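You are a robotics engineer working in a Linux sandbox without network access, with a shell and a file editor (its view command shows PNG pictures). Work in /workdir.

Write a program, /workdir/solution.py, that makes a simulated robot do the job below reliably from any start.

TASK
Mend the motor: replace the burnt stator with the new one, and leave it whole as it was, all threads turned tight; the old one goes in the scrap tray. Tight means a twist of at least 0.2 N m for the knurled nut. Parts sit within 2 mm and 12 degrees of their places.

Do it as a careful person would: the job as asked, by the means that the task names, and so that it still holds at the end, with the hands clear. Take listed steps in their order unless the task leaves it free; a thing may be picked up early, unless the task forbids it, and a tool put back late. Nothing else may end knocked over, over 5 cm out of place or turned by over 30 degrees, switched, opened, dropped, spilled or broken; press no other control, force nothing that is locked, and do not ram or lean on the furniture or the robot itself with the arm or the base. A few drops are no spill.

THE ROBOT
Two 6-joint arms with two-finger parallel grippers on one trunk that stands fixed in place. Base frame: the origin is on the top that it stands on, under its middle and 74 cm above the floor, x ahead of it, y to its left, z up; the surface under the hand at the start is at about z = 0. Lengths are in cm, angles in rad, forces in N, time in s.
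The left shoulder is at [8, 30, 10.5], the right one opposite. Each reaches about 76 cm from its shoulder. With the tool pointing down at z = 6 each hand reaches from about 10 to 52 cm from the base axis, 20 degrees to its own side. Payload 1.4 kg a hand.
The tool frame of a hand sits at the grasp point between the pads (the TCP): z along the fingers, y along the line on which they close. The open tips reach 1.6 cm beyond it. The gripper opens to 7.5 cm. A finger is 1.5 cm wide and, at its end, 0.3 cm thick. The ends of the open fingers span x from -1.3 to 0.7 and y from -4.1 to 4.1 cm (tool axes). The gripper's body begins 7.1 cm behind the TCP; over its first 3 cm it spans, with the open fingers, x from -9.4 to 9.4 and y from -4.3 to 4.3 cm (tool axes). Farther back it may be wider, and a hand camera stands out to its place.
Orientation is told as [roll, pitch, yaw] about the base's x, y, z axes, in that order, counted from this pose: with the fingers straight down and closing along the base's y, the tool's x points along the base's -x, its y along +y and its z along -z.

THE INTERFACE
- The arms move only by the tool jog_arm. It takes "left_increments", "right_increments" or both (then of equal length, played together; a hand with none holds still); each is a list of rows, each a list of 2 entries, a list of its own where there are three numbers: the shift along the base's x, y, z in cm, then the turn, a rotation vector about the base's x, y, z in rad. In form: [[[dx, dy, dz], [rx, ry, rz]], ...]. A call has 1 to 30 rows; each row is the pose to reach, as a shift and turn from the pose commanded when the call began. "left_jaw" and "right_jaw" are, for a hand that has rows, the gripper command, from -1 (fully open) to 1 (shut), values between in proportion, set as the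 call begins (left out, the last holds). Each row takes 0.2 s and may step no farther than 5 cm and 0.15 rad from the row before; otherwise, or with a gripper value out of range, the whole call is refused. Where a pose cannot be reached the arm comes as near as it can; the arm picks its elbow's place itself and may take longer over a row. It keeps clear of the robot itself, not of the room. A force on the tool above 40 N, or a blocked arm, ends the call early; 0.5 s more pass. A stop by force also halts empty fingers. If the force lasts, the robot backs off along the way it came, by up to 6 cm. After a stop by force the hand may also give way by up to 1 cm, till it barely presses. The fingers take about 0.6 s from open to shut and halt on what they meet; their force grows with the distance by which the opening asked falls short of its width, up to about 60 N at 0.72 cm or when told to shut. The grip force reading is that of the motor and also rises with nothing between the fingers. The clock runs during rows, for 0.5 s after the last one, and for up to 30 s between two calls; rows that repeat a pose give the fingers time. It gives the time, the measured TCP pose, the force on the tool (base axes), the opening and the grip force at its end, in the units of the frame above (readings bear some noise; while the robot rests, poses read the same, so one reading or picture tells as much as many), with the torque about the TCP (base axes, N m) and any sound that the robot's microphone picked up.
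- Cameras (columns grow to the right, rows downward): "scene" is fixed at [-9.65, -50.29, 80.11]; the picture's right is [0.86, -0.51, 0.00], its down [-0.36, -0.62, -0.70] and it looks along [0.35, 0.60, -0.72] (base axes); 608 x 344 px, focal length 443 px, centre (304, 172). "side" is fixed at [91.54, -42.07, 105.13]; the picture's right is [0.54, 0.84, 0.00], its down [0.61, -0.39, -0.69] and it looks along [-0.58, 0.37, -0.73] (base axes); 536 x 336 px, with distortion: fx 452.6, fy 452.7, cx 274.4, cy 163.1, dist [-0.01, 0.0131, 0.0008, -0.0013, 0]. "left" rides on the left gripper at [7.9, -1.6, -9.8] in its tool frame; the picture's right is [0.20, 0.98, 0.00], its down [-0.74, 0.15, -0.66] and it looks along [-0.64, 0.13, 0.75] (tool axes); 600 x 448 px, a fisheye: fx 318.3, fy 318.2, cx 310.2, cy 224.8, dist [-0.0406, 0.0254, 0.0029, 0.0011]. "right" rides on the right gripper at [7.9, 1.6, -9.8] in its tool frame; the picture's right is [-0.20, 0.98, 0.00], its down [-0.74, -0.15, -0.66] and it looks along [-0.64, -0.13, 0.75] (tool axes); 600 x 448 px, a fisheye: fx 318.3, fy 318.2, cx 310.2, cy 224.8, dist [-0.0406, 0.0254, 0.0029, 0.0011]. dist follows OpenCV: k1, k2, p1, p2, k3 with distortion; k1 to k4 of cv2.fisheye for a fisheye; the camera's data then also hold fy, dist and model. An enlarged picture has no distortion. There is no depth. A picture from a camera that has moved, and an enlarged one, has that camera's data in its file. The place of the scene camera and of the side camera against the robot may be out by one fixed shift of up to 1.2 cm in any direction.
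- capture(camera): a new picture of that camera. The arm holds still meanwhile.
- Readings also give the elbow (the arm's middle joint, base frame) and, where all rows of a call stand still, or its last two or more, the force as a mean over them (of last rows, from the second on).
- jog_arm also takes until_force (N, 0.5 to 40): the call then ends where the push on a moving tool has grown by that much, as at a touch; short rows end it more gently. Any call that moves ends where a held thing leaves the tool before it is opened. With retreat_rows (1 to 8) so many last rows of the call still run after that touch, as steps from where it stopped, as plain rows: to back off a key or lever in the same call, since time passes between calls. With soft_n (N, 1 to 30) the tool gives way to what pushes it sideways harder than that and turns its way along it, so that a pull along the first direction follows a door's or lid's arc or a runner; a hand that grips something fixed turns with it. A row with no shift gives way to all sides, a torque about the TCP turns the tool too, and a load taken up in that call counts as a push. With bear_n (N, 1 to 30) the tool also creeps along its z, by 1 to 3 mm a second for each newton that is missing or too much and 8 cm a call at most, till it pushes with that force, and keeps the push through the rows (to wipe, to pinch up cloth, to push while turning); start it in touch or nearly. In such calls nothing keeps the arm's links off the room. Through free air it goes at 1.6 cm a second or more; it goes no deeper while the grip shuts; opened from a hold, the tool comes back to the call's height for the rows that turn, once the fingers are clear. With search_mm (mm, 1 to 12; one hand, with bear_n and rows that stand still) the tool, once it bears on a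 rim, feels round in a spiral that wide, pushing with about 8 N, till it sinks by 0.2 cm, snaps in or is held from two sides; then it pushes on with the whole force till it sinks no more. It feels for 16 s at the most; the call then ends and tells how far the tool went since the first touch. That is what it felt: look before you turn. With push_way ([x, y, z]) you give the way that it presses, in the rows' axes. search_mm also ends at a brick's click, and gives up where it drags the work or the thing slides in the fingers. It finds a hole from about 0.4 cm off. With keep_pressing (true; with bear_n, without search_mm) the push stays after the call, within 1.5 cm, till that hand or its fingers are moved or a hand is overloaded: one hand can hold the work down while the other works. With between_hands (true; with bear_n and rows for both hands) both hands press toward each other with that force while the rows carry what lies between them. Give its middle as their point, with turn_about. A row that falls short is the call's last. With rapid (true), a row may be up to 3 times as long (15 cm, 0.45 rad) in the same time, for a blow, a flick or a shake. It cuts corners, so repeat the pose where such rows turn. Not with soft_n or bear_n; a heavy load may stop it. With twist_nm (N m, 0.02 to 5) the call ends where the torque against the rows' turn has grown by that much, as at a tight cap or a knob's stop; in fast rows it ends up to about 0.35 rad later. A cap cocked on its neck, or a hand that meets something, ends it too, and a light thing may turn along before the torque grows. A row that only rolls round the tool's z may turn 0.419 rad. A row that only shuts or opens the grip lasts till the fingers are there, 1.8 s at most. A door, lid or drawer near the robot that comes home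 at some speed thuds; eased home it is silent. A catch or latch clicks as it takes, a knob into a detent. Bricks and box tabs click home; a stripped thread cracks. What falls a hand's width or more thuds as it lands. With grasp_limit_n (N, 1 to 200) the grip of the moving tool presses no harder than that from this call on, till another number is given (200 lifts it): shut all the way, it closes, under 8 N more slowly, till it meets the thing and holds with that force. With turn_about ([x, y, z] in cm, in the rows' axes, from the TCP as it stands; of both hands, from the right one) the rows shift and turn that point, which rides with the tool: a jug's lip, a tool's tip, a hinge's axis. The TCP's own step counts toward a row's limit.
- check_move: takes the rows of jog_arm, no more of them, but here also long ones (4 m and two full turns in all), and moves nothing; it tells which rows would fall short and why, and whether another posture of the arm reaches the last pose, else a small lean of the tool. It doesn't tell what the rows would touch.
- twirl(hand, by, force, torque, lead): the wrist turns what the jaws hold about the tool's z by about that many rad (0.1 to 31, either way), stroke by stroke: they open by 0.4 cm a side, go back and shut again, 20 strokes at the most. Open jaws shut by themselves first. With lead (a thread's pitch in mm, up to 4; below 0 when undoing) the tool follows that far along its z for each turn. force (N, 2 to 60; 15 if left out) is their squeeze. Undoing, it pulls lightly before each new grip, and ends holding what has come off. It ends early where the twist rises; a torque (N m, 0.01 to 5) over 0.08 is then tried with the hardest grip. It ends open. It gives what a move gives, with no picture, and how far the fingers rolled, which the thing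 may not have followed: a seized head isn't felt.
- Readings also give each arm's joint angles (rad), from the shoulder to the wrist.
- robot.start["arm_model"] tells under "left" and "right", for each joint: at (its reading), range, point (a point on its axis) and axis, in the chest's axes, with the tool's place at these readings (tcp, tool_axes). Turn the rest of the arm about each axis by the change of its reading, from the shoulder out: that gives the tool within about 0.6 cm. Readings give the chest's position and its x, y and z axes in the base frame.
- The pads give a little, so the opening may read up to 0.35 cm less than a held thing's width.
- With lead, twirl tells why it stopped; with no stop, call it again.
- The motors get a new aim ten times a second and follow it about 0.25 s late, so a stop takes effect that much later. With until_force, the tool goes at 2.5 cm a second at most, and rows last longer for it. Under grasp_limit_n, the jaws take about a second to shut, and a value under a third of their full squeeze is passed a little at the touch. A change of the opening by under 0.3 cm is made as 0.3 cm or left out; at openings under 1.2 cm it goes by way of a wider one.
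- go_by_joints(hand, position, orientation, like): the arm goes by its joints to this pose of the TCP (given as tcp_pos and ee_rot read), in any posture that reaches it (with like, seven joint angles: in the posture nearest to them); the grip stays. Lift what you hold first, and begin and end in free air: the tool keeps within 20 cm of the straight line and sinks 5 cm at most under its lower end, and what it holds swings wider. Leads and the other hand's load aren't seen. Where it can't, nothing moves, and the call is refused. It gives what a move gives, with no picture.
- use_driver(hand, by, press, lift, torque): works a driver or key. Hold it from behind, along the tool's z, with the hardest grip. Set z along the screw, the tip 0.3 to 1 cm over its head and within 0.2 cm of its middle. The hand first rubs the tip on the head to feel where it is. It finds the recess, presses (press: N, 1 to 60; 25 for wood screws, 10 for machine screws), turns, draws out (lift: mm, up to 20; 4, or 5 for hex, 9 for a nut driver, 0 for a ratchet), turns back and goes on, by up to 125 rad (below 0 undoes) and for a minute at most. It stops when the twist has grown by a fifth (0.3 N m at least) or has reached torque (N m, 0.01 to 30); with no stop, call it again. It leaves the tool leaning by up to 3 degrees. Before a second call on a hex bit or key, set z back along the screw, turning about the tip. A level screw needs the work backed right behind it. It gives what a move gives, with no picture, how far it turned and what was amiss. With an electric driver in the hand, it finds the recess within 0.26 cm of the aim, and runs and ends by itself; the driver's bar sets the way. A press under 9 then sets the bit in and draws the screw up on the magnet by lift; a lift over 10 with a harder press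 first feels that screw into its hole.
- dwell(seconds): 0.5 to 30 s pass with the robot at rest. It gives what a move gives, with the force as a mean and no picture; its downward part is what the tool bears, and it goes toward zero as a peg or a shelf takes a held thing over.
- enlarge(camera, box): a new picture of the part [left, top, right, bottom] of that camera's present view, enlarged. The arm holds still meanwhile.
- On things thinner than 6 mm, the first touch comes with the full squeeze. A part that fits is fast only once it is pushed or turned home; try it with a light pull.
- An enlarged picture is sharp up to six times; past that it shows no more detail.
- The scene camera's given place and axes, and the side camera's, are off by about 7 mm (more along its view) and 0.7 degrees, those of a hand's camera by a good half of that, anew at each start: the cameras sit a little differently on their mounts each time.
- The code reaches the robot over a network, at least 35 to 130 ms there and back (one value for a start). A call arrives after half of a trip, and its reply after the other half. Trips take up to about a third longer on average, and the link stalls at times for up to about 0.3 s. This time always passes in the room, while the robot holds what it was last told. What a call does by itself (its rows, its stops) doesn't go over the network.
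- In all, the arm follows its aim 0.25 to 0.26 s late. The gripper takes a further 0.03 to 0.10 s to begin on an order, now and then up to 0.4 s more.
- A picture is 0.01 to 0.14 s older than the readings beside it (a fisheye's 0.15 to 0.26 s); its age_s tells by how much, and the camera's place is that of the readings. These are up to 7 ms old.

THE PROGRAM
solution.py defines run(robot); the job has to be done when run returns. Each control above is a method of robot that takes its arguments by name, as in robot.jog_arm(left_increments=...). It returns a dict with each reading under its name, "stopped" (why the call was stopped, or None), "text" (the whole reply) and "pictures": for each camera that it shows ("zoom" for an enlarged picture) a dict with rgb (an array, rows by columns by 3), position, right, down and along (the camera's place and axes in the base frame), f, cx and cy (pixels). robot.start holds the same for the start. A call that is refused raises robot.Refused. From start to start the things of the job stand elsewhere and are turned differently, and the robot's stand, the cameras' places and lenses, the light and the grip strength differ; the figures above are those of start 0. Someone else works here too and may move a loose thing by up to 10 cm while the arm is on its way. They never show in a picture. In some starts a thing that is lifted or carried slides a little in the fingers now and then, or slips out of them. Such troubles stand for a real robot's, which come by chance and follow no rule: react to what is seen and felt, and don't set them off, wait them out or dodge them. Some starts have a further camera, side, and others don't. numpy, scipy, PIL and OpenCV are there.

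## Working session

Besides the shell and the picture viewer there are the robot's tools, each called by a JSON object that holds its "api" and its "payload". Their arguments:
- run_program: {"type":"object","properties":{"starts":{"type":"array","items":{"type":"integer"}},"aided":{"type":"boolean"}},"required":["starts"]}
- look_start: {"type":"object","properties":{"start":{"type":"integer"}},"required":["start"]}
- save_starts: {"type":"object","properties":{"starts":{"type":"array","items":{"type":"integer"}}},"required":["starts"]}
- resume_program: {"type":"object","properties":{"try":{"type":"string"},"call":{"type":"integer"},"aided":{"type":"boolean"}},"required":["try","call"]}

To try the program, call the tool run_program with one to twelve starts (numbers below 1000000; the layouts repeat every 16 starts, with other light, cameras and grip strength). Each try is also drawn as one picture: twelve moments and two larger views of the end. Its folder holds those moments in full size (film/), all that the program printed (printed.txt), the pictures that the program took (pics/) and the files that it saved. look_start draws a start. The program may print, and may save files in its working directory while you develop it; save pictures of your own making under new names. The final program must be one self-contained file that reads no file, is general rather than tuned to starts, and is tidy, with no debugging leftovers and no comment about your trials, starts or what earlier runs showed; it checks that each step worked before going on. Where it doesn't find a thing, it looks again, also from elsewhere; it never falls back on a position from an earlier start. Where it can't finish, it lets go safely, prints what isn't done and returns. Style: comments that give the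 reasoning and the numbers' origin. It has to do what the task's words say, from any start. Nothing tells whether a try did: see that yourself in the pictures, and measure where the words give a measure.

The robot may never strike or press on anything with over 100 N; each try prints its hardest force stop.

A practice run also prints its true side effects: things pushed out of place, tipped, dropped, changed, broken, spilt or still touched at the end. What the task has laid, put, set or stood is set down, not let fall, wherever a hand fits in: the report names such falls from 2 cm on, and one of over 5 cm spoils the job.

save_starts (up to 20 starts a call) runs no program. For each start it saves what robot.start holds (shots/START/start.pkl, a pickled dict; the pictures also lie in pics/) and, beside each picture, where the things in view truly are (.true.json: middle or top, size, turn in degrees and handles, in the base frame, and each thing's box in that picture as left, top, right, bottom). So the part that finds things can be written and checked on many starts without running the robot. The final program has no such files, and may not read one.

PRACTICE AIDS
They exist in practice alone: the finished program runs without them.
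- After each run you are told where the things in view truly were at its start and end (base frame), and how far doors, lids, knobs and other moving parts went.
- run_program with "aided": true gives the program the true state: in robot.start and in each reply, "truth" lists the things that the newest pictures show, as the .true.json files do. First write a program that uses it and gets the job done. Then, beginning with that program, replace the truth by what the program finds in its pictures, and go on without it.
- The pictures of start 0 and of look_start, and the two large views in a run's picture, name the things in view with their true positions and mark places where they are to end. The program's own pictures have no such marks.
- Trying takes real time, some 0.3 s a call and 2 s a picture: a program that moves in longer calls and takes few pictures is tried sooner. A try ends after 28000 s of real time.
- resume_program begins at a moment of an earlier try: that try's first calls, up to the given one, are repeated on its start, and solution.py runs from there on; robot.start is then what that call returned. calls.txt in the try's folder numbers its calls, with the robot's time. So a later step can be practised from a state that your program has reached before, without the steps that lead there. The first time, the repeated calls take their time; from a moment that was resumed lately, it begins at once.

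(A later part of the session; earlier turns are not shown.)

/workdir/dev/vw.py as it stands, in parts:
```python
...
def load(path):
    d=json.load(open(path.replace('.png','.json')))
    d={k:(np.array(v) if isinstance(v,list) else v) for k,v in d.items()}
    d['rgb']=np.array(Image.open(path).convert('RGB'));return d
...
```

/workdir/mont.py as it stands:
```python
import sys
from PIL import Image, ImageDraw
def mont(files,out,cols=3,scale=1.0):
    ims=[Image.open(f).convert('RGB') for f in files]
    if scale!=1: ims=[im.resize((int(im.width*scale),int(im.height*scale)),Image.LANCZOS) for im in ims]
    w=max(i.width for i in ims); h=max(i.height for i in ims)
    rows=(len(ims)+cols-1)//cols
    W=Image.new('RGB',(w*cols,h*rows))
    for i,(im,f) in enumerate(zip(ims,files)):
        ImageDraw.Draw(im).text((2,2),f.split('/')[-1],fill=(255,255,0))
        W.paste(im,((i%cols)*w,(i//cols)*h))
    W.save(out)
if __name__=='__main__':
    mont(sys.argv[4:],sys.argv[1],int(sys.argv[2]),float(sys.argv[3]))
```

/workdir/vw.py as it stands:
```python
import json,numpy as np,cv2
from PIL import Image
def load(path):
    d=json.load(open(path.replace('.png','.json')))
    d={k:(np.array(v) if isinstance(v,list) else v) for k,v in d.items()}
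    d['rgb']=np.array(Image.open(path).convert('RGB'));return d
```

```bash
cd /workdir && tail -120 runs/008_start2/log.txt | cut -c1-400; cat dev/vw.py dev/ba2.py
```

```text
    nut [36.0, 18.0, 10.2] y-143.0 t0
  sight 0.98 [ 0.06 -0.06 -0.02] [ 0.06 -0.03  0.08]
shut 115.0 [36.11 18.16 11.32] [   0.4  -10.  -107.9] F [0.8, -1.3, -0.5] T [0.1, 0.07, 0.03] o 2.6 20.5  
turned 120.5 [36.2  17.83 11.37] [ -0.4 -11.2  63.7] F [-0.9, 0.8, 0.1] T [-0.02, 0.04, -0.07] o 2.6 26.7  
pull 121.7 [36.16 17.84 11.42] [  0.3 -11.1  63.8] F [-7.4, 3.3, -7.5] T [-0.11, -0.38, -0.06] o 2.6 27.2  
    nut [36.0, 18.0, 10.3] y31.0 t0
  sight 0.98 [-0.06  0.08 -0.  ] [-0.18 -0.02 -0.  ]
shut 133.2 [36.08 18.23 11.42] [  -0.1  -10.  -107.8] F [-1.3, 0.4, -0.1] T [-0.09, -0.07, -0.04] o 2.66 21.2  
turned 138.2 [36.16 17.86 11.41] [ -0.3 -11.2  63.6] F [-5.5, 1.1, -0.1] T [0.0, -0.1, -0.08] o 2.64 21.3  
pull 139.4 [36.07 17.78 11.46] [  0.2 -11.1  63.6] F [-4.9, 1.3, -4.5] T [-0.03, -0.19, -0.11] o 2.66 21.4  
    nut [36.0, 18.0, 10.3] y-157.0 t0
  sight 0.98 [ 0.   -0.05  0.02] [ 0.29 -0.05 -0.18]
shut 151.1 [36.1  18.28 11.46] [   0.1   -9.8 -107.9] F [0.7, 0.1, 0.2] T [0.06, 0.01, 0.01] o 2.64 26.4  
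turned 156.1 [36.11 17.8  11.51] [  0.4 -10.5  63.7] F [-3.0, 0.8, -0.8] T [-0.04, 0.02, -0.08] o 2.64 26.5  
pull 157.3 [36.09 17.81 11.56] [  0.9 -10.4  63.8] F [-5.4, 0.9, -7.4] T [-0.08, -0.07, -0.04] o 2.66 26.7  
    nut [36.0, 18.0, 10.4] y14.0 t0
  sight 0.98 [-0.01  0.02  0.  ] [-0.12  0.08  0.06]
shut 169.5 [36.07 18.18 11.46] [  -0.    -9.7 -107.8] F [0.2, -0.3, -0.6] T [0.05, 0.02, 0.05] o 2.62 21.4  
turned 174.5 [36.13 17.68 11.51] [  0.2 -10.5  63.4] F [1.3, 0.4, -1.1] T [-0.08, -0.01, -0.06] o 2.62 20.5  
pull 175.7 [36.02 17.68 11.56] [  0.9 -10.5  64. ] F [-4.1, 3.4, -7.7] T [-0.14, -0.12, -0.02] o 2.62 21.2  
    nut [36.0, 18.0, 10.4] y-175.0 t0
  sight 0.98 [-0.08 -0.1   0.01] [ 0.09 -0.02 -0.09]
shut 188.0 [36.01 18.33 11.51] [  -0.3   -9.6 -107.8] F [0.1, 0.1, 0.3] T [0.09, 0.04, 0.0] o 2.64 20.6  
turned 193.0 [36.   17.65 11.56] [-0.2 -9.7 63.6] F [-0.7, -0.4, -1.2] T [-0.02, -0.12, -0.06] o 2.64 26.8  
pull 194.2 [35.94 17.67 11.58] [ 0.3 -9.8 63.5] F [-4.9, 0.4, -8.0] T [-0.07, -0.05, -0.08] o 2.64 26.2  
    nut [36.0, 18.0, 10.5] y-2.0 t0
  sight 0.98 [0.08 0.18 0.04] [-0.3  -0.08  0.31]
shut 206.6 [36.06 18.27 11.61] [  -0.1   -9.6 -107.7] F [-1.9, 1.2, 0.5] T [-0.03, -0.07, -0.02] o 2.66 21.7  
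turned 211.6 [36.15 17.81 11.6 ] [ -0.5 -10.2  63.4] F [-1.4, 0.8, -0.4] T [0.09, 0.01, -0.09] o 2.66 21.1  
pull 212.8 [36.11 17.88 11.63] [ -0.3 -10.1  63.6] F [-3.8, 1.9, -2.9] T [-0.02, -0.01, -0.05] o 2.66 21.3  
    nut [36.0, 18.0, 10.6] y168.0 t0
  sight 0.98 [-0.03 -0.23 -0.05] [ 0.11  0.17 -0.47]
shut 225.8 [36.09 18.26 11.72] [   0.    -9.7 -107.8] F [3.5, -1.4, 1.6] T [0.09, 0.06, -0.02] o 2.64 20.7  
turned 230.8 [36.07 17.65 11.7 ] [-0.5 -9.2 63.9] F [-1.0, 0.2, -0.5] T [-0.04, -0.05, -0.03] o 2.64 21.2  
pull 232.0 [35.73 17.72 12.32] [ 0.3 -9.1 63.9] F [-2.4, 0.8, -0.8] T [-0.06, 0.0, -0.01] o 2.64 21.3  
    nut [35.6, 18.2, 11.2] y-20.0 t1
up 233.1 [35.72 17.72 13.72] [ 0.3 -9.1 63.9] F [-5.5, 2.9, -4.0] T [-0.07, -0.06, 0.0] o 2.64 20.6  
  sight 1.0 [-0.04  0.42  0.03] [0.4  0.34 0.14]
    nut [36.2, 18.8, 12.4] y-105.0 t1
down 2.26 241.0 [22.92 14.22  2.42] [  0.2  -9.9 -43.1] F [0.5, 0.6, 1.0] T [0.0, 0.07, 0.0] o 2.64 20.8  
down 1.96 241.8 [22.91 14.28  2.14] [  0.2  -9.9 -43. ] F [-0.1, -0.8, 1.1] T [0.02, 0.02, 0.03] o 2.64 21.2  
down 1.76 242.6 [23.04 14.2   2.01] [  0.2 -10.  -43. ] F [-0.4, -0.3, 1.3] T [0.01, 0.05, 0.05] o 2.64 21.0  
down 1.56 243.4 [23.04 14.19  1.97] [  0.2 -10.  -43. ] F [1.3, -1.2, 4.0] T [0.02, 0.01, 0.03] o 2.64 20.6  
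down 1.36 244.2 [23.05 14.19  1.96] [  0.1 -10.  -42.9] F [0.3, -0.8, 4.2] T [-0.05, -0.03, 0.03] o 2.64 21.5  
    nut [23.1, 13.4, 0.7] y-127.0 t0
  sight 1.0 [-0.18 -0.17 -0.05] [-0.05 -0.1  -0.33]
  sight 1.0 [0.17 0.04 0.03] [0.18 0.09 0.21]
shut collar 257.2 [35.71 18.   10.01] [  0.  -10.1 -21.9] F [-0.6, 1.4, 1.1] T [-0.04, -0.02, -0.03] o 2.48 16.3  
lift 258.1 [35.77 18.1  10.43] [ -0.   -9.8 -21.6] F [-2.8, 1.3, -0.6] T [0.0, -0.05, -0.04] o 2.48 16.6  
lift 258.9 [35.75 18.14 11.31] [ -0.1  -9.6 -21.6] F [-2.7, 1.3, -2.6] T [0.03, -0.06, 0.0] o 2.48 16.0  
lift 259.6 [35.78 18.03 12.16] [  0.1  -9.7 -21.9] F [-5.1, 1.1, -1.9] T [-0.05, -0.05, 0.01] o 2.48 16.1  
lift 260.4 [35.73 18.14 12.92] [  0.1  -9.5 -21.9] F [-3.3, 2.2, -3.2] T [0.02, -0.06, 0.02] o 2.48 16.3  
  sight 1.0 [-0.05 -0.01 -0.03] [-0.06  0.04 -0.05]
    collar [36.0, 18.0, 11.6] y-89.0 t0
down 2.28 266.5 [20.81 21.97  5.28] [  0.  -10.7 -28.2] F [1.2, -0.1, 2.9] T [0.2, 0.38, -0.01] o 2.48 16.6  [('left hand out of reach, approached as far as the arm can', "row 1 (row 1: the arm would meet the robot's body; short by 0.6 cm and 0.0 rad)")]
down 1.98 267.3 [20.81 21.97  5.28] [  0.  -10.7 -28.2] F [0.1, -0.4, 2.8] T [0.21, 0.42, -0.01] o 2.48 16.3  [('left hand out of reach, approached as far as the arm can', "row 1 (row 1: the arm would meet the robot's body; short by 0.3 cm and 0.0 rad)")]
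down 1.78 268.1 [20.86 21.93  5.21] [  0.  -10.8 -28.2] F [0.3, -0.2, 2.0] T [0.11, 0.21, -0.01] o 2.48 16.0  
down 1.58 269.4 [20.82 21.95  5.06] [ -0.1 -10.4 -28.1] F [1.6, -1.1, 1.6] T [0.17, 0.31, 0.01] o 2.48 15.7  
down 1.38 270.4 [20.83 21.96  5.05] [  0.  -10.4 -28. ] F [3.4, -3.2, 2.4] T [0.2, 0.26, 0.05] o 2.48 16.4  
    collar [21.2, 21.7, 0.5] y-95.0 t0
  sight 1.0 [-0.03 -0.09  0.05] [ 0.01 -0.09 -0.15]
  sight 0.96 [ 0.04  0.1  -0.04] [-0.19  0.03 -0.05]
shut bell 282.4 [35.73 18.07  7.14] [ -0.4  -9.6 -21.3] F [0.6, 0.8, 0.3] T [-0.08, 0.01, -0.05] o 5.68 16.4  
lift 283.3 [35.72 18.05  7.16] [ -0.2  -9.6 -21.6] F [-2.9, 1.5, -1.9] T [-0.06, 0.01, 0.04] o 5.68 16.5  
lift 284.1 [35.72 18.15  8.02] [ -0.2  -9.2 -21.4] F [-2.7, 0.7, -5.5] T [-0.06, -0.01, 0.05] o 5.68 16.7  
lift 284.9 [35.71 18.1   9.15] [  0.2  -9.3 -21.7] F [0.0, -0.4, -4.0] T [0.03, 0.01, 0.03] o 5.68 16.8  
lift 285.7 [35.61 18.19 10.07] [  0.2  -9.3 -22. ] F [-0.6, -0.6, -3.6] T [-0.08, -0.01, 0.03] o 5.68 16.3  
lift 286.5 [35.77 18.18 10.98] [  0.2  -9.9 -22. ] F [1.5, -0.2, -2.6] T [-0.01, -0.01, -0.02] o 5.68 16.2  
lift 287.3 [35.78 18.11 11.69] [  0.2  -9.9 -22. ] F [-0.2, 0.6, -4.2] T [-0.03, -0.03, -0.03] o 5.68 16.3  
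lift 288.1 [35.77 18.09 12.75] [  0.1  -9.9 -22. ] F [-0.4, 1.4, -3.0] T [-0.03, 0.0, 0.01] o 5.68 17.3  
lift 288.9 [35.77 18.2  13.25] [  0.1  -9.8 -21.8] F [-3.0, 0.8, -4.4] T [0.01, -0.04, 0.01] o 5.68 16.6  
lift 289.7 [35.74 18.06 14.26] [  0.1 -10.  -21.6] F [-3.7, 2.0, -3.7] T [-0.01, -0.03, -0.01] o 5.68 15.7  
  sight 0.99 [-0.03  0.    0.01] [ 0.01 -0.07  0.04]
    bell [36.1, 18.0, 13.6] y-90.0 t1
down 3.68 295.0 [23.72 31.03  3.71] [ 0.1 -9.8  3.3] F [0.9, -0.5, 0.5] T [0.03, 0.09, 0.07] o 5.68 16.7  
down 3.38 295.8 [23.82 31.04  3.46] [  0.1 -10.    3.3] F [0.8, -2.2, 0.7] T [0.08, 0.26, 0.05] o 5.68 16.0  
down 3.18 296.6 [23.88 30.99  3.29] [  0.1 -10.    3.2] F [1.0, 0.9, -0.1] T [0.03, 0.17, 0.01] o 5.68 16.4  
down 2.98 297.4 [23.92 31.02  3.21] [  0.1 -10.2   3.3] F [2.4, -0.1, 1.6] T [0.0, 0.24, 0.03] o 5.68 16.2  
down 2.78 298.2 [23.94 31.02  3.19] [  0.1 -10.2   3.3] F [0.0, -1.5, 2.7] T [-0.01, 0.22, 0.01] o 5.68 16.4  
    bell [24.2, 31.6, 2.2] y-65.0 t0
  sight 1.0 [0.01 0.13 0.06] [ 0.08 -0.11  0.33]
  sight 1.0 [ 0.09 -0.01 -0.03] [ 0.02  0.09 -0.04]
shut spacer 312.6 [35.79 18.07  8.26] [  0.5 -10.1 -21.8] F [0.5, 0.8, 2.4] T [0.0, -0.01, -0.03] o 2.0 16.3  
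lift 313.6 [35.75 18.03  8.34] [  0.5 -10.  -21.9] F [1.3, 0.2, -0.6] T [0.01, -0.01, -0.03] o 2.0 16.2  
lift 314.6 [35.79 18.14  9.54] [  0.2  -9.5 -21.9] F [2.0, -1.0, -0.1] T [0.1, 0.02, 0.02] o 2.0 16.1  
lift 315.3 [35.78 18.11  9.96] [  0.3  -9.3 -21.9] F [-1.1, 0.4, -2.1] T [0.0, -0.04, -0.01] o 1.98 15.8  
lift 316.6 [35.81 18.15 10.87] [  0.1  -9.5 -21.8] F [-0.2, -0.9, -2.2] T [0.0, -0.07, 0.03] o 2.0 16.2  
lift 317.4 [35.45 18.05 12.  ] [ -0.2  -8.8 -21.9] F [1.1, 0.3, -2.0] T [0.06, -0.07, -0.04] o 2.0 16.3  
lift 318.2 [35.61 17.91 12.93] [ -0.6  -9.7 -21.8] F [0.1, 0.2, -2.3] T [-0.03, -0.04, -0.02] o 2.0 16.1  
  sight 1.0 [-0.12 -0.13 -0.13] [-0.02  0.15 -0.2 ]
    spacer [35.8, 17.8, 12.0] y-89.0 t1
down 2.28 325.1 [32.82 32.98  2.25] [-0.  -9.7  6.2] F [0.9, -0.8, 0.9] T [0.0, 0.07, 0.03] o 1.98 17.1  
down 1.98 325.9 [32.82 33.    1.87] [-0.  -9.7  6.3] F [-3.4, -0.5, 0.8] T [0.0, -0.03, 0.04] o 1.98 16.3  
down 1.78 326.7 [32.83 32.94  1.81] [-0.  -9.8  6.3] F [0.9, -0.2, 0.9] T [-0.01, 0.05, -0.03] o 1.98 16.9  
down 1.58 327.4 [32.76 32.93  1.65] [-0.  -9.7  6.3] F [0.3, 0.1, 2.4] T [0.04, 0.01, -0.04] o 1.98 16.4  
down 1.38 328.2 [32.77 32.94  1.64] [-0.  -9.7  6.3] F [0.3, 0.0, 3.3] T [0.04, 0.02, -0.03] o 1.98 15.9  
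    spacer [32.9, 33.7, 0.5] y-60.0 t0
  sight 1.0 [0.09 0.05 0.08] [ 0.06 -0.43  0.06]
  sight 0.93 [ 0.03 -0.    0.07] [-0.17  0.25  0.03]
shut burnt 343.0 [35.66 18.19  6.03] [  0.1  -9.4 -21.7] F [0.3, -0.4, 0.7] T [0.02, 0.05, 0.02] o 4.64 16.8  
lift 343.9 [35.6  18.17  6.27] [  0.1  -9.2 -21.9] F [-2.3, 0.9, -3.3] T [-0.04, 0.02, -0.04] o 4.64 16.3  
lift 344.7 [35.65 18.1   7.36] [  0.1  -8.9 -21.8] F [-1.9, 1.2, -4.0] T [-0.04, 0.02, 0.0] o 4.64 16.2  
lift 345.6 [35.83 18.14  8.24] [  0.1  -9.4 -21.7] F [3.7, -1.2, -2.2] T [0.0, 0.01, -0.01] o 4.64 16.6  
lift 346.4 [35.84 18.1   9.24] [  0.1  -9.9 -21.9] F [-0.3, 0.0, -4.0] T [0.03, -0.05, -0.01] o 4.64 15.7  
lift 347.2 [35.81 18.19  9.95] [  0.   -9.8 -21.7] F [-2.0, 1.1, -4.5] T [0.02, -0.02, 0.02] o 4.64 15.6  
lift 348.0 [35.74 18.1  10.8 ] [  0.  -10.  -21.9] F [-0.6, -0.1, -2.6] T [-0.01, -0.02, 0.0] o 4.64 15.6  
lift 348.8 [35.73 18.14 11.73] [  0.1  -9.9 -21.9] F [-3.7, 1.8, -4.5] T [-0.01, -0.01, -0.02] o 4.64 16.6  
lift 349.6 [35.8  18.14 12.39] [  0.1 -10.  -21.9] F [-1.0, 0.9, -3.9] T [0.0, 0.0, 0.01] o 4.64 16.6  
lift 350.4 [35.77 18.2  13.5 ] [  0.1 -10.  -21.7] F [-4.3, 0.8, -4.8] T [0.0, -0.05, 0.02] o 4.64 16.4  
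  sight 1.0 [-0.04  0.04 -0.05] [0.12 0.16 0.04]
    burnt [36.1, 18.0, 12.9] y-90.0 t1
down 2.48 355.7 [23.9   6.18  2.57] [  0.1  -9.7 -52.9] F [-0.3, -0.5, 0.2] T [0.01, 0.03, 0.0] o 4.64 17.2  
down 2.18 356.4 [23.9   6.1   2.24] [  0.1  -9.8 -52.9] F [0.8, -1.1, 1.2] T [0.04, 0.05, -0.02] o 4.64 16.2  
down 1.98 357.2 [23.93  6.13  2.01] [  0.1  -9.7 -52.8] F [-0.4, 0.0, 0.1] T [0.02, 0.06, 0.0] o 4.64 16.9  
down 1.78 358.1 [23.94  6.11  1.96] [  0.1  -9.7 -52.8] F [-1.0, 0.2, 2.2] T [-0.04, 0.01, -0.02] o 4.64 16.1  
down 1.58 358.8 [23.92  6.12  1.95] [  0.1  -9.7 -52.8] F [-0.1, 0.0, 3.9] T [-0.05, 0.07, -0.02] o 4.64 16.6  
    burnt [23.9, 5.1, 1.1] y-122.0 t0
  sight 1.0 [-0.13 -0.17 -0.01] [-0.09 -0.1  -0.32]
  sight 0.84 [-0.1  -0.03  0.06] [-0.04  0.14  0.01]
  sight 0.98 [ 0.37  0.02 -0.  ] [-0.05 -0.13  0.52]
import json,numpy as np,cv2,sys
sys.path.insert(0,'/workdir/dev')
from PIL import Image
def load(path):
    d=json.load(open(path.replace('.png','.json')))
    d={k:(np.array(v) if isinstance(v,list) else v) for k,v in d.items()}
    d['rgb']=np.array(Image.open(path).convert('RGB'));return d
def draw(v,uvs,S=2,cols=None,gain=1.0):
    im=cv2.resize((255*(np.clip(v.rgb/255,0,1))**(1/gain)).astype(np.uint8),None,fx=S,fy=S,interpolation=cv2.INTER_CUBIC)
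    cols=cols or [(255,255,0),(255,0,0),(0,255,255),(0,255,0)]
    for i,uv in enumerate(uvs):
        for u in uv:
            if np.abs(u).max()<5000: cv2.circle(im,tuple(int(x) for x in ((u+0.5)*S-0.5)*16),12,cols[i%len(cols)],-1,cv2.LINE_AA,4)
    return im
def save(ims,out='/workdir/pics/a.png',cols=None):
    cols=cols or len(ims);h=max(i.shape[0] for i in ims);w=max(i.shape[1] for i in ims)
    W=np.zeros((h*((len(ims)+cols-1)//cols),w*cols,3),np.uint8)
    for k,i in enumerate(ims): W[k//cols*h:k//cols*h+i.shape[0],k%cols*w:k%cols*w+i.shape[1]]=i
    Image.fromarray(W).save(out)
from vw import *
from core import *
from scipy.optimize import least_squares
R='/workdir/runs/'
def plate(g,eye):
    E=[]
    for sx in(-1,1):
        for sy in(-1,1):
            X,D=circle(g['sr'],g['sz'],20,c=(sx*g['sx'],sy*g['sy']));E.append((X,D,'b',1,'screw'))
    a,b,h,c=g['a'],g['b'],g['h'],g['c']
    for n,half,L in(((1,0),a,b),((0,1),b,a),((-1,0),a,b),((0,-1),b,a)):
        n=np.array([*n,0.]);t=np.cross(UP,n)
        cand=[(half-c,h),(half,h-c),(half,c)]
        k=int(np.argmax([(o-eye@n)/(eye[2]-z) for o,z in cand]));o,z=cand[k]
        if k==2: continue
        X,D=line(n*o-t*(L-0.5)+UP*z,n*o+t*(L-0.5)+UP*z,30);E.append((X,D,'blue',-1,'side'))
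    az=np.arctan2(eye[1],eye[0])
    X,D=circle(g['nr'],g['nz'],40,az+1.7,az+2*np.pi-1.7);E.append((X,D,'rgb',0,'nut'))
    X,D=circle(g['br'],g['bz'],40,az-1.2,az+1.2);E.append((X,D,'light',1,'bell'))
    return E
g=dict(sr=0.4,sz=1.25,sx=4.6,sy=5.6,a=5.5,b=6.5,h=1.2,c=0.15,nr=1.27,nz=10.45,br=2.1,bz=8.27)
files=[(R+'003_start0/pics/009_zoom.png',[31,13,0],0,[[438.29,172.85],[183.58,265.38],[461.02,382.36],[263.15,435.7]],[(-1,1),(-1,-1),(1,1),(1,-1)]),
(R+'004_start0/pics/013_zoom.png',[31,13,0],0,[[509.68,213.72],[172.23,127.66],[417.85,444.06],[159.81,393.6]],[(-1,1),(-1,-1),(1,1),(1,-1)]),
(R+'003_start0/pics/007_left.png',[31,13,0],0,[[374.73,21.99],[224.82,66.18],[397.92,130.46],[268.4,162.49]],[(-1,1),(-1,-1),(1,1),(1,-1)]),
(R+'003_start0/pics/061_zoom.png',[31,13,0],0,[[170.9,232.83],[354.37,252.24],[238.31,314.07]],[(-1,-1),(1,1),(1,-1)]),
(R+'002_start12/pics/007_zoom.png',[38.2,15.6,0],-np.pi/4,[[382.86,274.83],[236.99,299.06],[203,189]],[(1,-1),(-1,-1),(-1,1)])]
V=[];Ts=[];Ms=[]
for f,p,yaw,uv,sg in files:
    v=View(load(f));M=Pose(rot([0,0,yaw]),p);T0=v.pose.inv@M
    X=np.array([[a*4.6,b*5.6,1.25] for a,b in sg])
    r=least_squares(lambda d:np.r_[(v.pix(T0.moved(d)(X))-(np.array(uv)-0.5)).ravel(),d[:3]*0.05,d[3:]*(300 if len(sg)==3 else 1)],np.zeros(6))
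    V.append(v);Ts.append(T0.moved(r.x));Ms.append(M)
free=['sr','sz','sx','sy','a','h','nr','nz','br','bz']
for reach in (5,4,3,2,2):
    obs=[]
    for i,(v,T) in enumerate(zip(V,Ts)):
        eye=T.inv.p
        for j,(X,D,ch,sg,nm) in enumerate(plate(g,eye)):
            if i==3 and nm in('nut','bell'): continue
            uv,n=normals(v,T,X,D);o,s=snap(channel(v,ch),uv,n,reach,sg)
            ok=v.inside(uv,5)&(s>4)
            if nm in('screw','side'): ok&=~hidden(X,eye,3,1,8.4)&~hidden(X,eye,1.5,1,10.6)
            if i==3: ok&=uv[:,1]>215
            obs.append((i,j,ok,uv+o[:,None]*n,n,eye))
    def res(x,sep=False):
        gg=dict(g);gg.update({k:g[k]+x[i] for i,k in enumerate(free)});x=x[len(free):]
        out=[];c={}
        for i,j,ok,q,n,eye in obs:
            if i not in c: c[i]=plate(gg,eye),Ts[i].moved(x[6*i:6*i+6])
            out.append(((V[i].pix(c[i][1](c[i][0][j][0]))-q)*n).sum(1)[ok])
        return out if sep else np.concatenate(out+[[(gg['h']-1.2)*30]])
    r=least_squares(res,np.zeros(len(free)+6*len(V)),loss='cauchy',f_scale=0.3)
    last=res(r.x,True)
    for i,k in enumerate(free): g[k]+=r.x[i]
    Ts=[T.moved(r.x[len(free)+6*i:][:6]) for i,T in enumerate(Ts)]
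    print({k:round(float(v),3) for k,v in g.items()},np.median(abs(r.fun)))
for i in range(len(V)):
    print(i,[(round(float(np.median(e)),2),len(e)) for o,e in zip(obs,last) if o[0]==i and len(e)])
    C=Ms[i]@Ts[i].inv;print('  cam shift',(C.p-V[i].pose.p).round(2),'rot deg',np.degrees(rotvec(C.R@V[i].pose.R.T)).round(2))
```

```bash
cd /workdir && ls runs/008_start2/pics | grep zoom.png | tr '\n' ' '; P=runs/008_start2/pics; python3 mont.py pics/a.png 4 0.75 $P/175_zoom.png $P/209_zoom.png $P/247_zoom.png $P/283_zoom.png $P/324_zoom.png $P/342_zoom.png $P/190_zoom.png $P/224_zoom.png $P/261_zoom.png $P/298_zoom.png $P/338_zoom.png runs/002_start12/pics/008_zoom.png
```

```text
002_zoom.png 175_zoom.png 190_zoom.png 194_zoom.png 201_zoom.png 209_zoom.png 224_zoom.png 228_zoom.png 234_zoom.png 247_zoom.png 261_zoom.png 265_zoom.png 273_zoom.png 283_zoom.png 298_zoom.png 302_zoom.png 311_zoom.png 324_zoom.png 338_zoom.png 342_zoom.png 345_zoom.png 348_zoom.png 350_zoom.png 
```

View /workdir/pics/a.png

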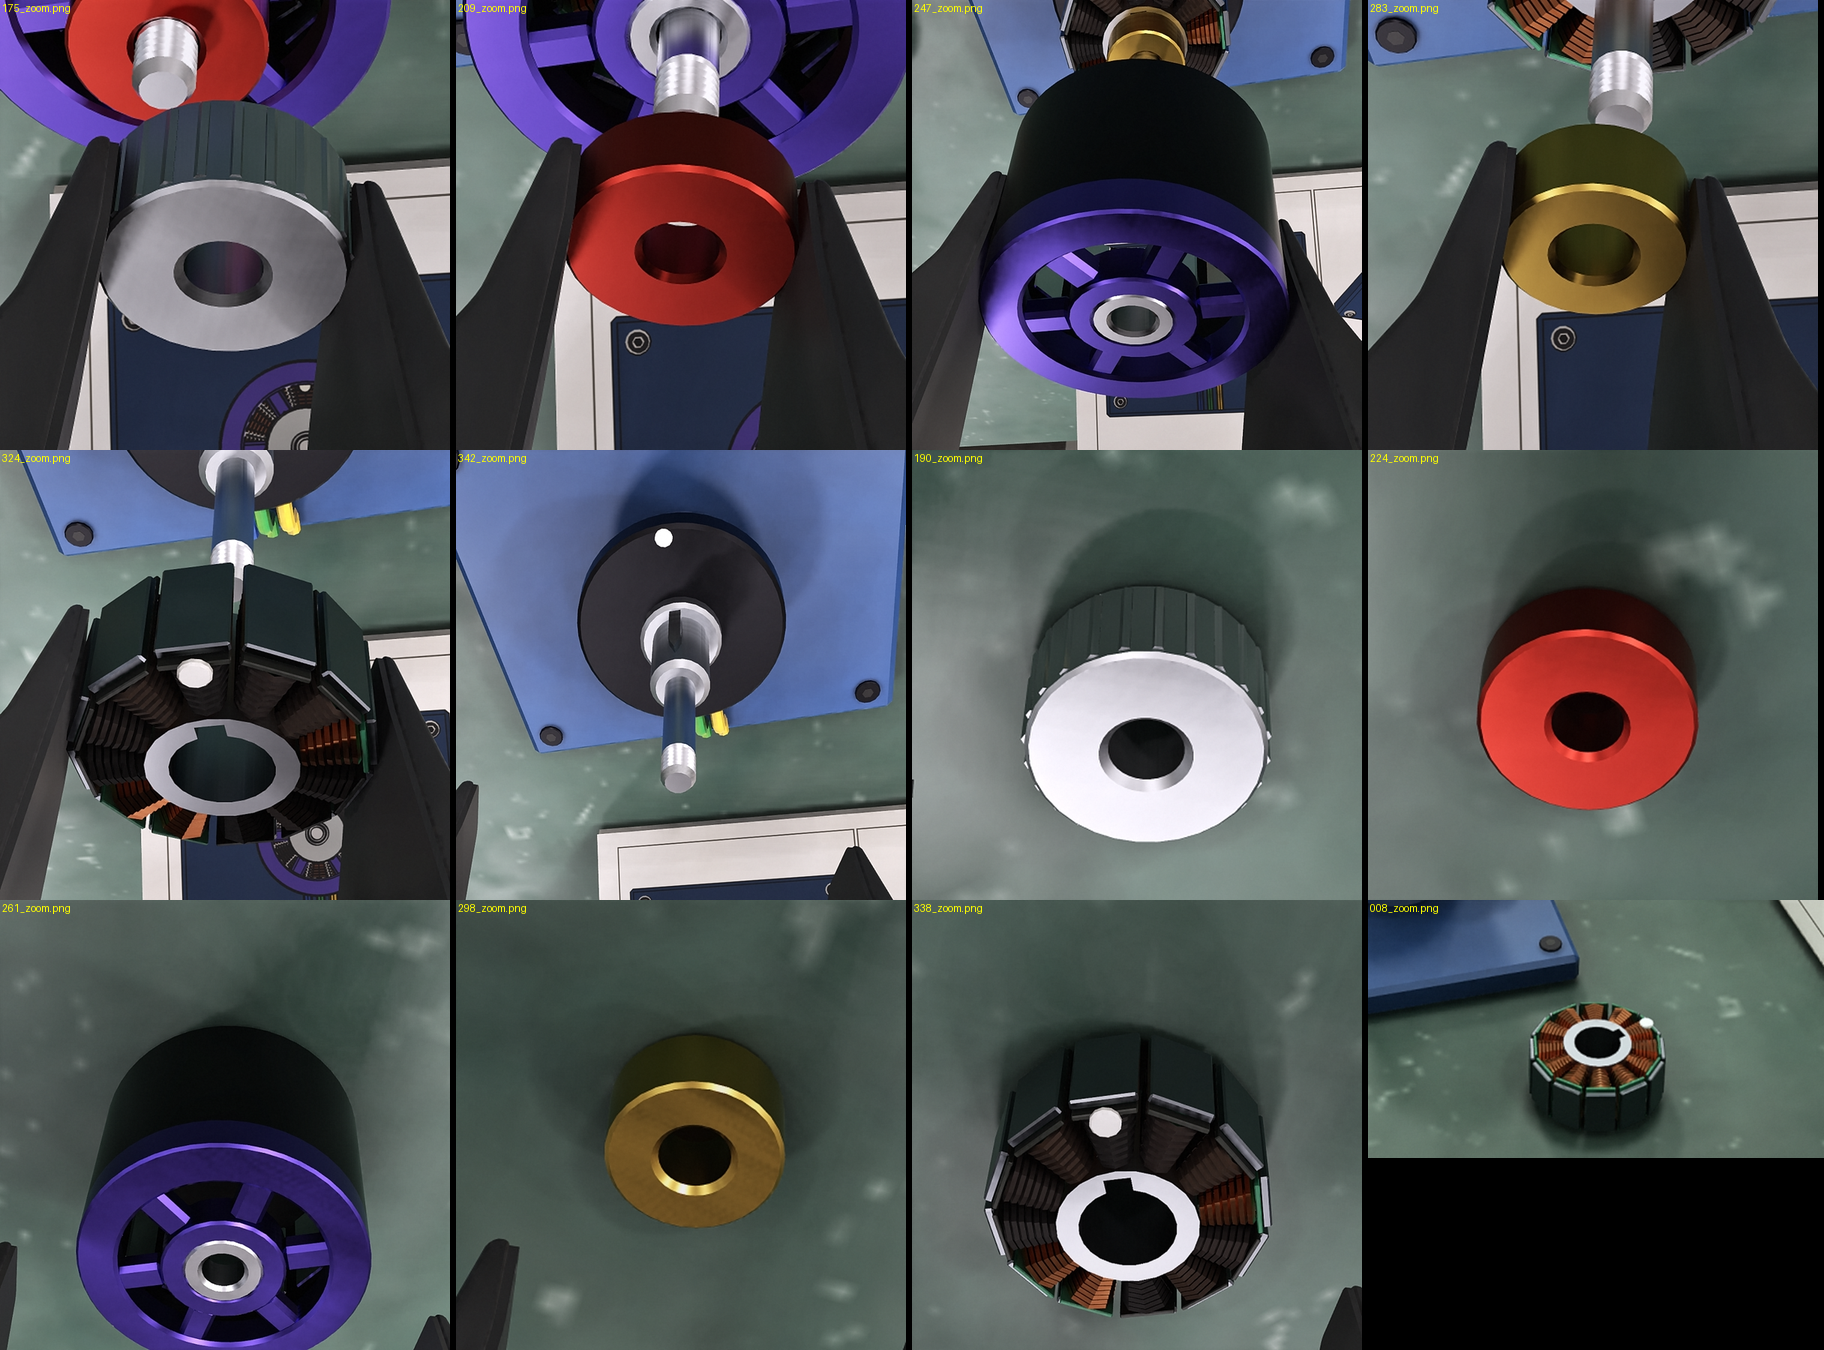

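```bash
cd /workdir && P=runs/008_start2/pics; python3 mont.py pics/a.png 3 1.0 $P/194_zoom.png $P/228_zoom.png $P/265_zoom.png $P/302_zoom.png $P/345_zoom.png $P/348_zoom.png; cat dev/an1.py | head -30; python3 -c "
import pickle
D,R,p=pickle.load(open('runs/008_start2/data.pkl','rb'))
for d in D: print(d[0],d[2].round(2),d[3])
"; cat runs/008_start2/pics/194_zoom.json; ls runs/008_start2/pics | sed -n 1,400p | grep -v json | tail -60 | tr '\n' ' '
```

```text
from vw import *
import pickle,glob,time
exec(open('/workdir/dev/src/10_geom.py').read()+open('/workdir/dev/src/20_view.py').read()+open('/workdir/dev/plate0.py').read())
np.set_printoptions(suppress=True,linewidth=200)
def tool(r): return Pose(Rotation.from_euler('xyz',r['left_ee_rot']).as_matrix()@DOWN,r['left_tcp_pos'])
out={}
for f in sorted(glob.glob('/workdir/runs/006_*/data.pkl')):
    d=pickle.load(open(f,'rb'));print(f)
    v=View(d['z']);T0=v.pose.inv@tool(d['r0']);t=time.time()
    Mt,q,s=mount0(v,T0,d['r0']['left_opening']);print('mount',T0.inv.p.round(2),(Mt.inv.p-T0.inv.p).round(2),np.degrees(T0.to(Mt)[3:]).round(2),q,s,time.time()-t)
    M=Pose(rot([0,0,np.radians(d['yaw']+90)]),[*d['m'][:2],0]);rows=[]
    for tag,r,pic in d['D']:
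        v=View(pic);t=time.time();T,q,s=track0(v,v.pose.inv@M)
        true=M@T.inv@Mt;rd=tool(r);e=rd.to(true)
        az=heading(rd.p-[6,30,0]);Rr=rot([0,0,-az])
        if 0: print(tag,'e rad,tan,z',(Rr@e[:3]).round(2),np.degrees(Rr@e[3:]).round(2),round(q['all'],2),round(s,2),(v.pose.inv@rd).inv.p.round(2))
        rows.append((r,true.R,true.p,q['all']))
    out[f]=dict(rows=rows,model=d['model'],chest=d['chest'])
pickle.dump(out,open('/workdir/dev/err.pkl','wb'))
held nut [35.87 18.9  13.54] 2.64
table nut [22.63 14.47  5.4 ] 4.74
shaft collar [35.32 17.68 14.3 ] 4.44
gripped collar [35.71 18.   10.01] 2.48
held collar [35.72 18.12 12.89] 2.48
table collar [20.49 22.2   6.13] 4.48
shaft bell [35.34 18.3  13.96] 7.48
gripped bell [35.73 18.07  7.14] 5.68
held bell [35.8  18.15 14.61] 5.68
table bell [23.6  31.03  7.29] 7.48
shaft spacer [35.75 18.21 14.03] 4.96
gripped spacer [35.79 18.07  8.26] 2.0
held spacer [35.5  17.94 13.05] 1.98
table spacer [32.45 33.18  5.48] 3.98
shaft burnt [35.75 18.69 14.71] 6.48
gripped burnt [35.66 18.19  6.03] 4.64
held burnt [35.7  18.13 13.45] 4.64
table burnt [23.62  6.23  5.75] 6.56
bare [35.42 17.86 13.5 ] 7.44
bare [35.96 17.43 13.25] 7.44
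bare [36.78 18.38 12.75] 7.44
{"position": [26.7, 19.65, 23.03], "right": [0.1484, 0.9888, -0.0172], "down": [0.664, -0.0867, 0.7427], "along": [0.7329, -0.1215, -0.6694], "f": 1139.1, "cx": 258.1, "cy": 674.6, "age_s": 0.216}131_scene.png 136_left.png 144_scene.png 149_left.png 157_scene.png 163_left.png 171_scene.png 174_left.png 175_zoom.png 176_scene.png 188_scene.png 189_left.png 190_zoom.png 193_left.png 194_zoom.png 197_left.png 201_zoom.png 208_left.png 209_zoom.png 210_scene.png 222_scene.png 223_left.png 224_zoom.png 227_left.png 228_zoom.png 231_left.png 234_zoom.png 246_left.png 247_zoom.png 248_scene.png 259_scene.png 260_left.png 261_zoom.png 264_left.png 265_zoom.png 268_left.png 273_zoom.png 282_left.png 283_zoom.png 284_scene.png 296_scene.png 297_left.png 298_zoom.png 301_left.png 302_zoom.png 305_left.png 311_zoom.png 323_left.png 324_zoom.png 325_scene.png 336_scene.png 337_left.png 338_zoom.png 341_left.png 342_zoom.png 344_left.png 345_zoom.png 347_left.png 348_zoom.png 350_zoom.png 
```

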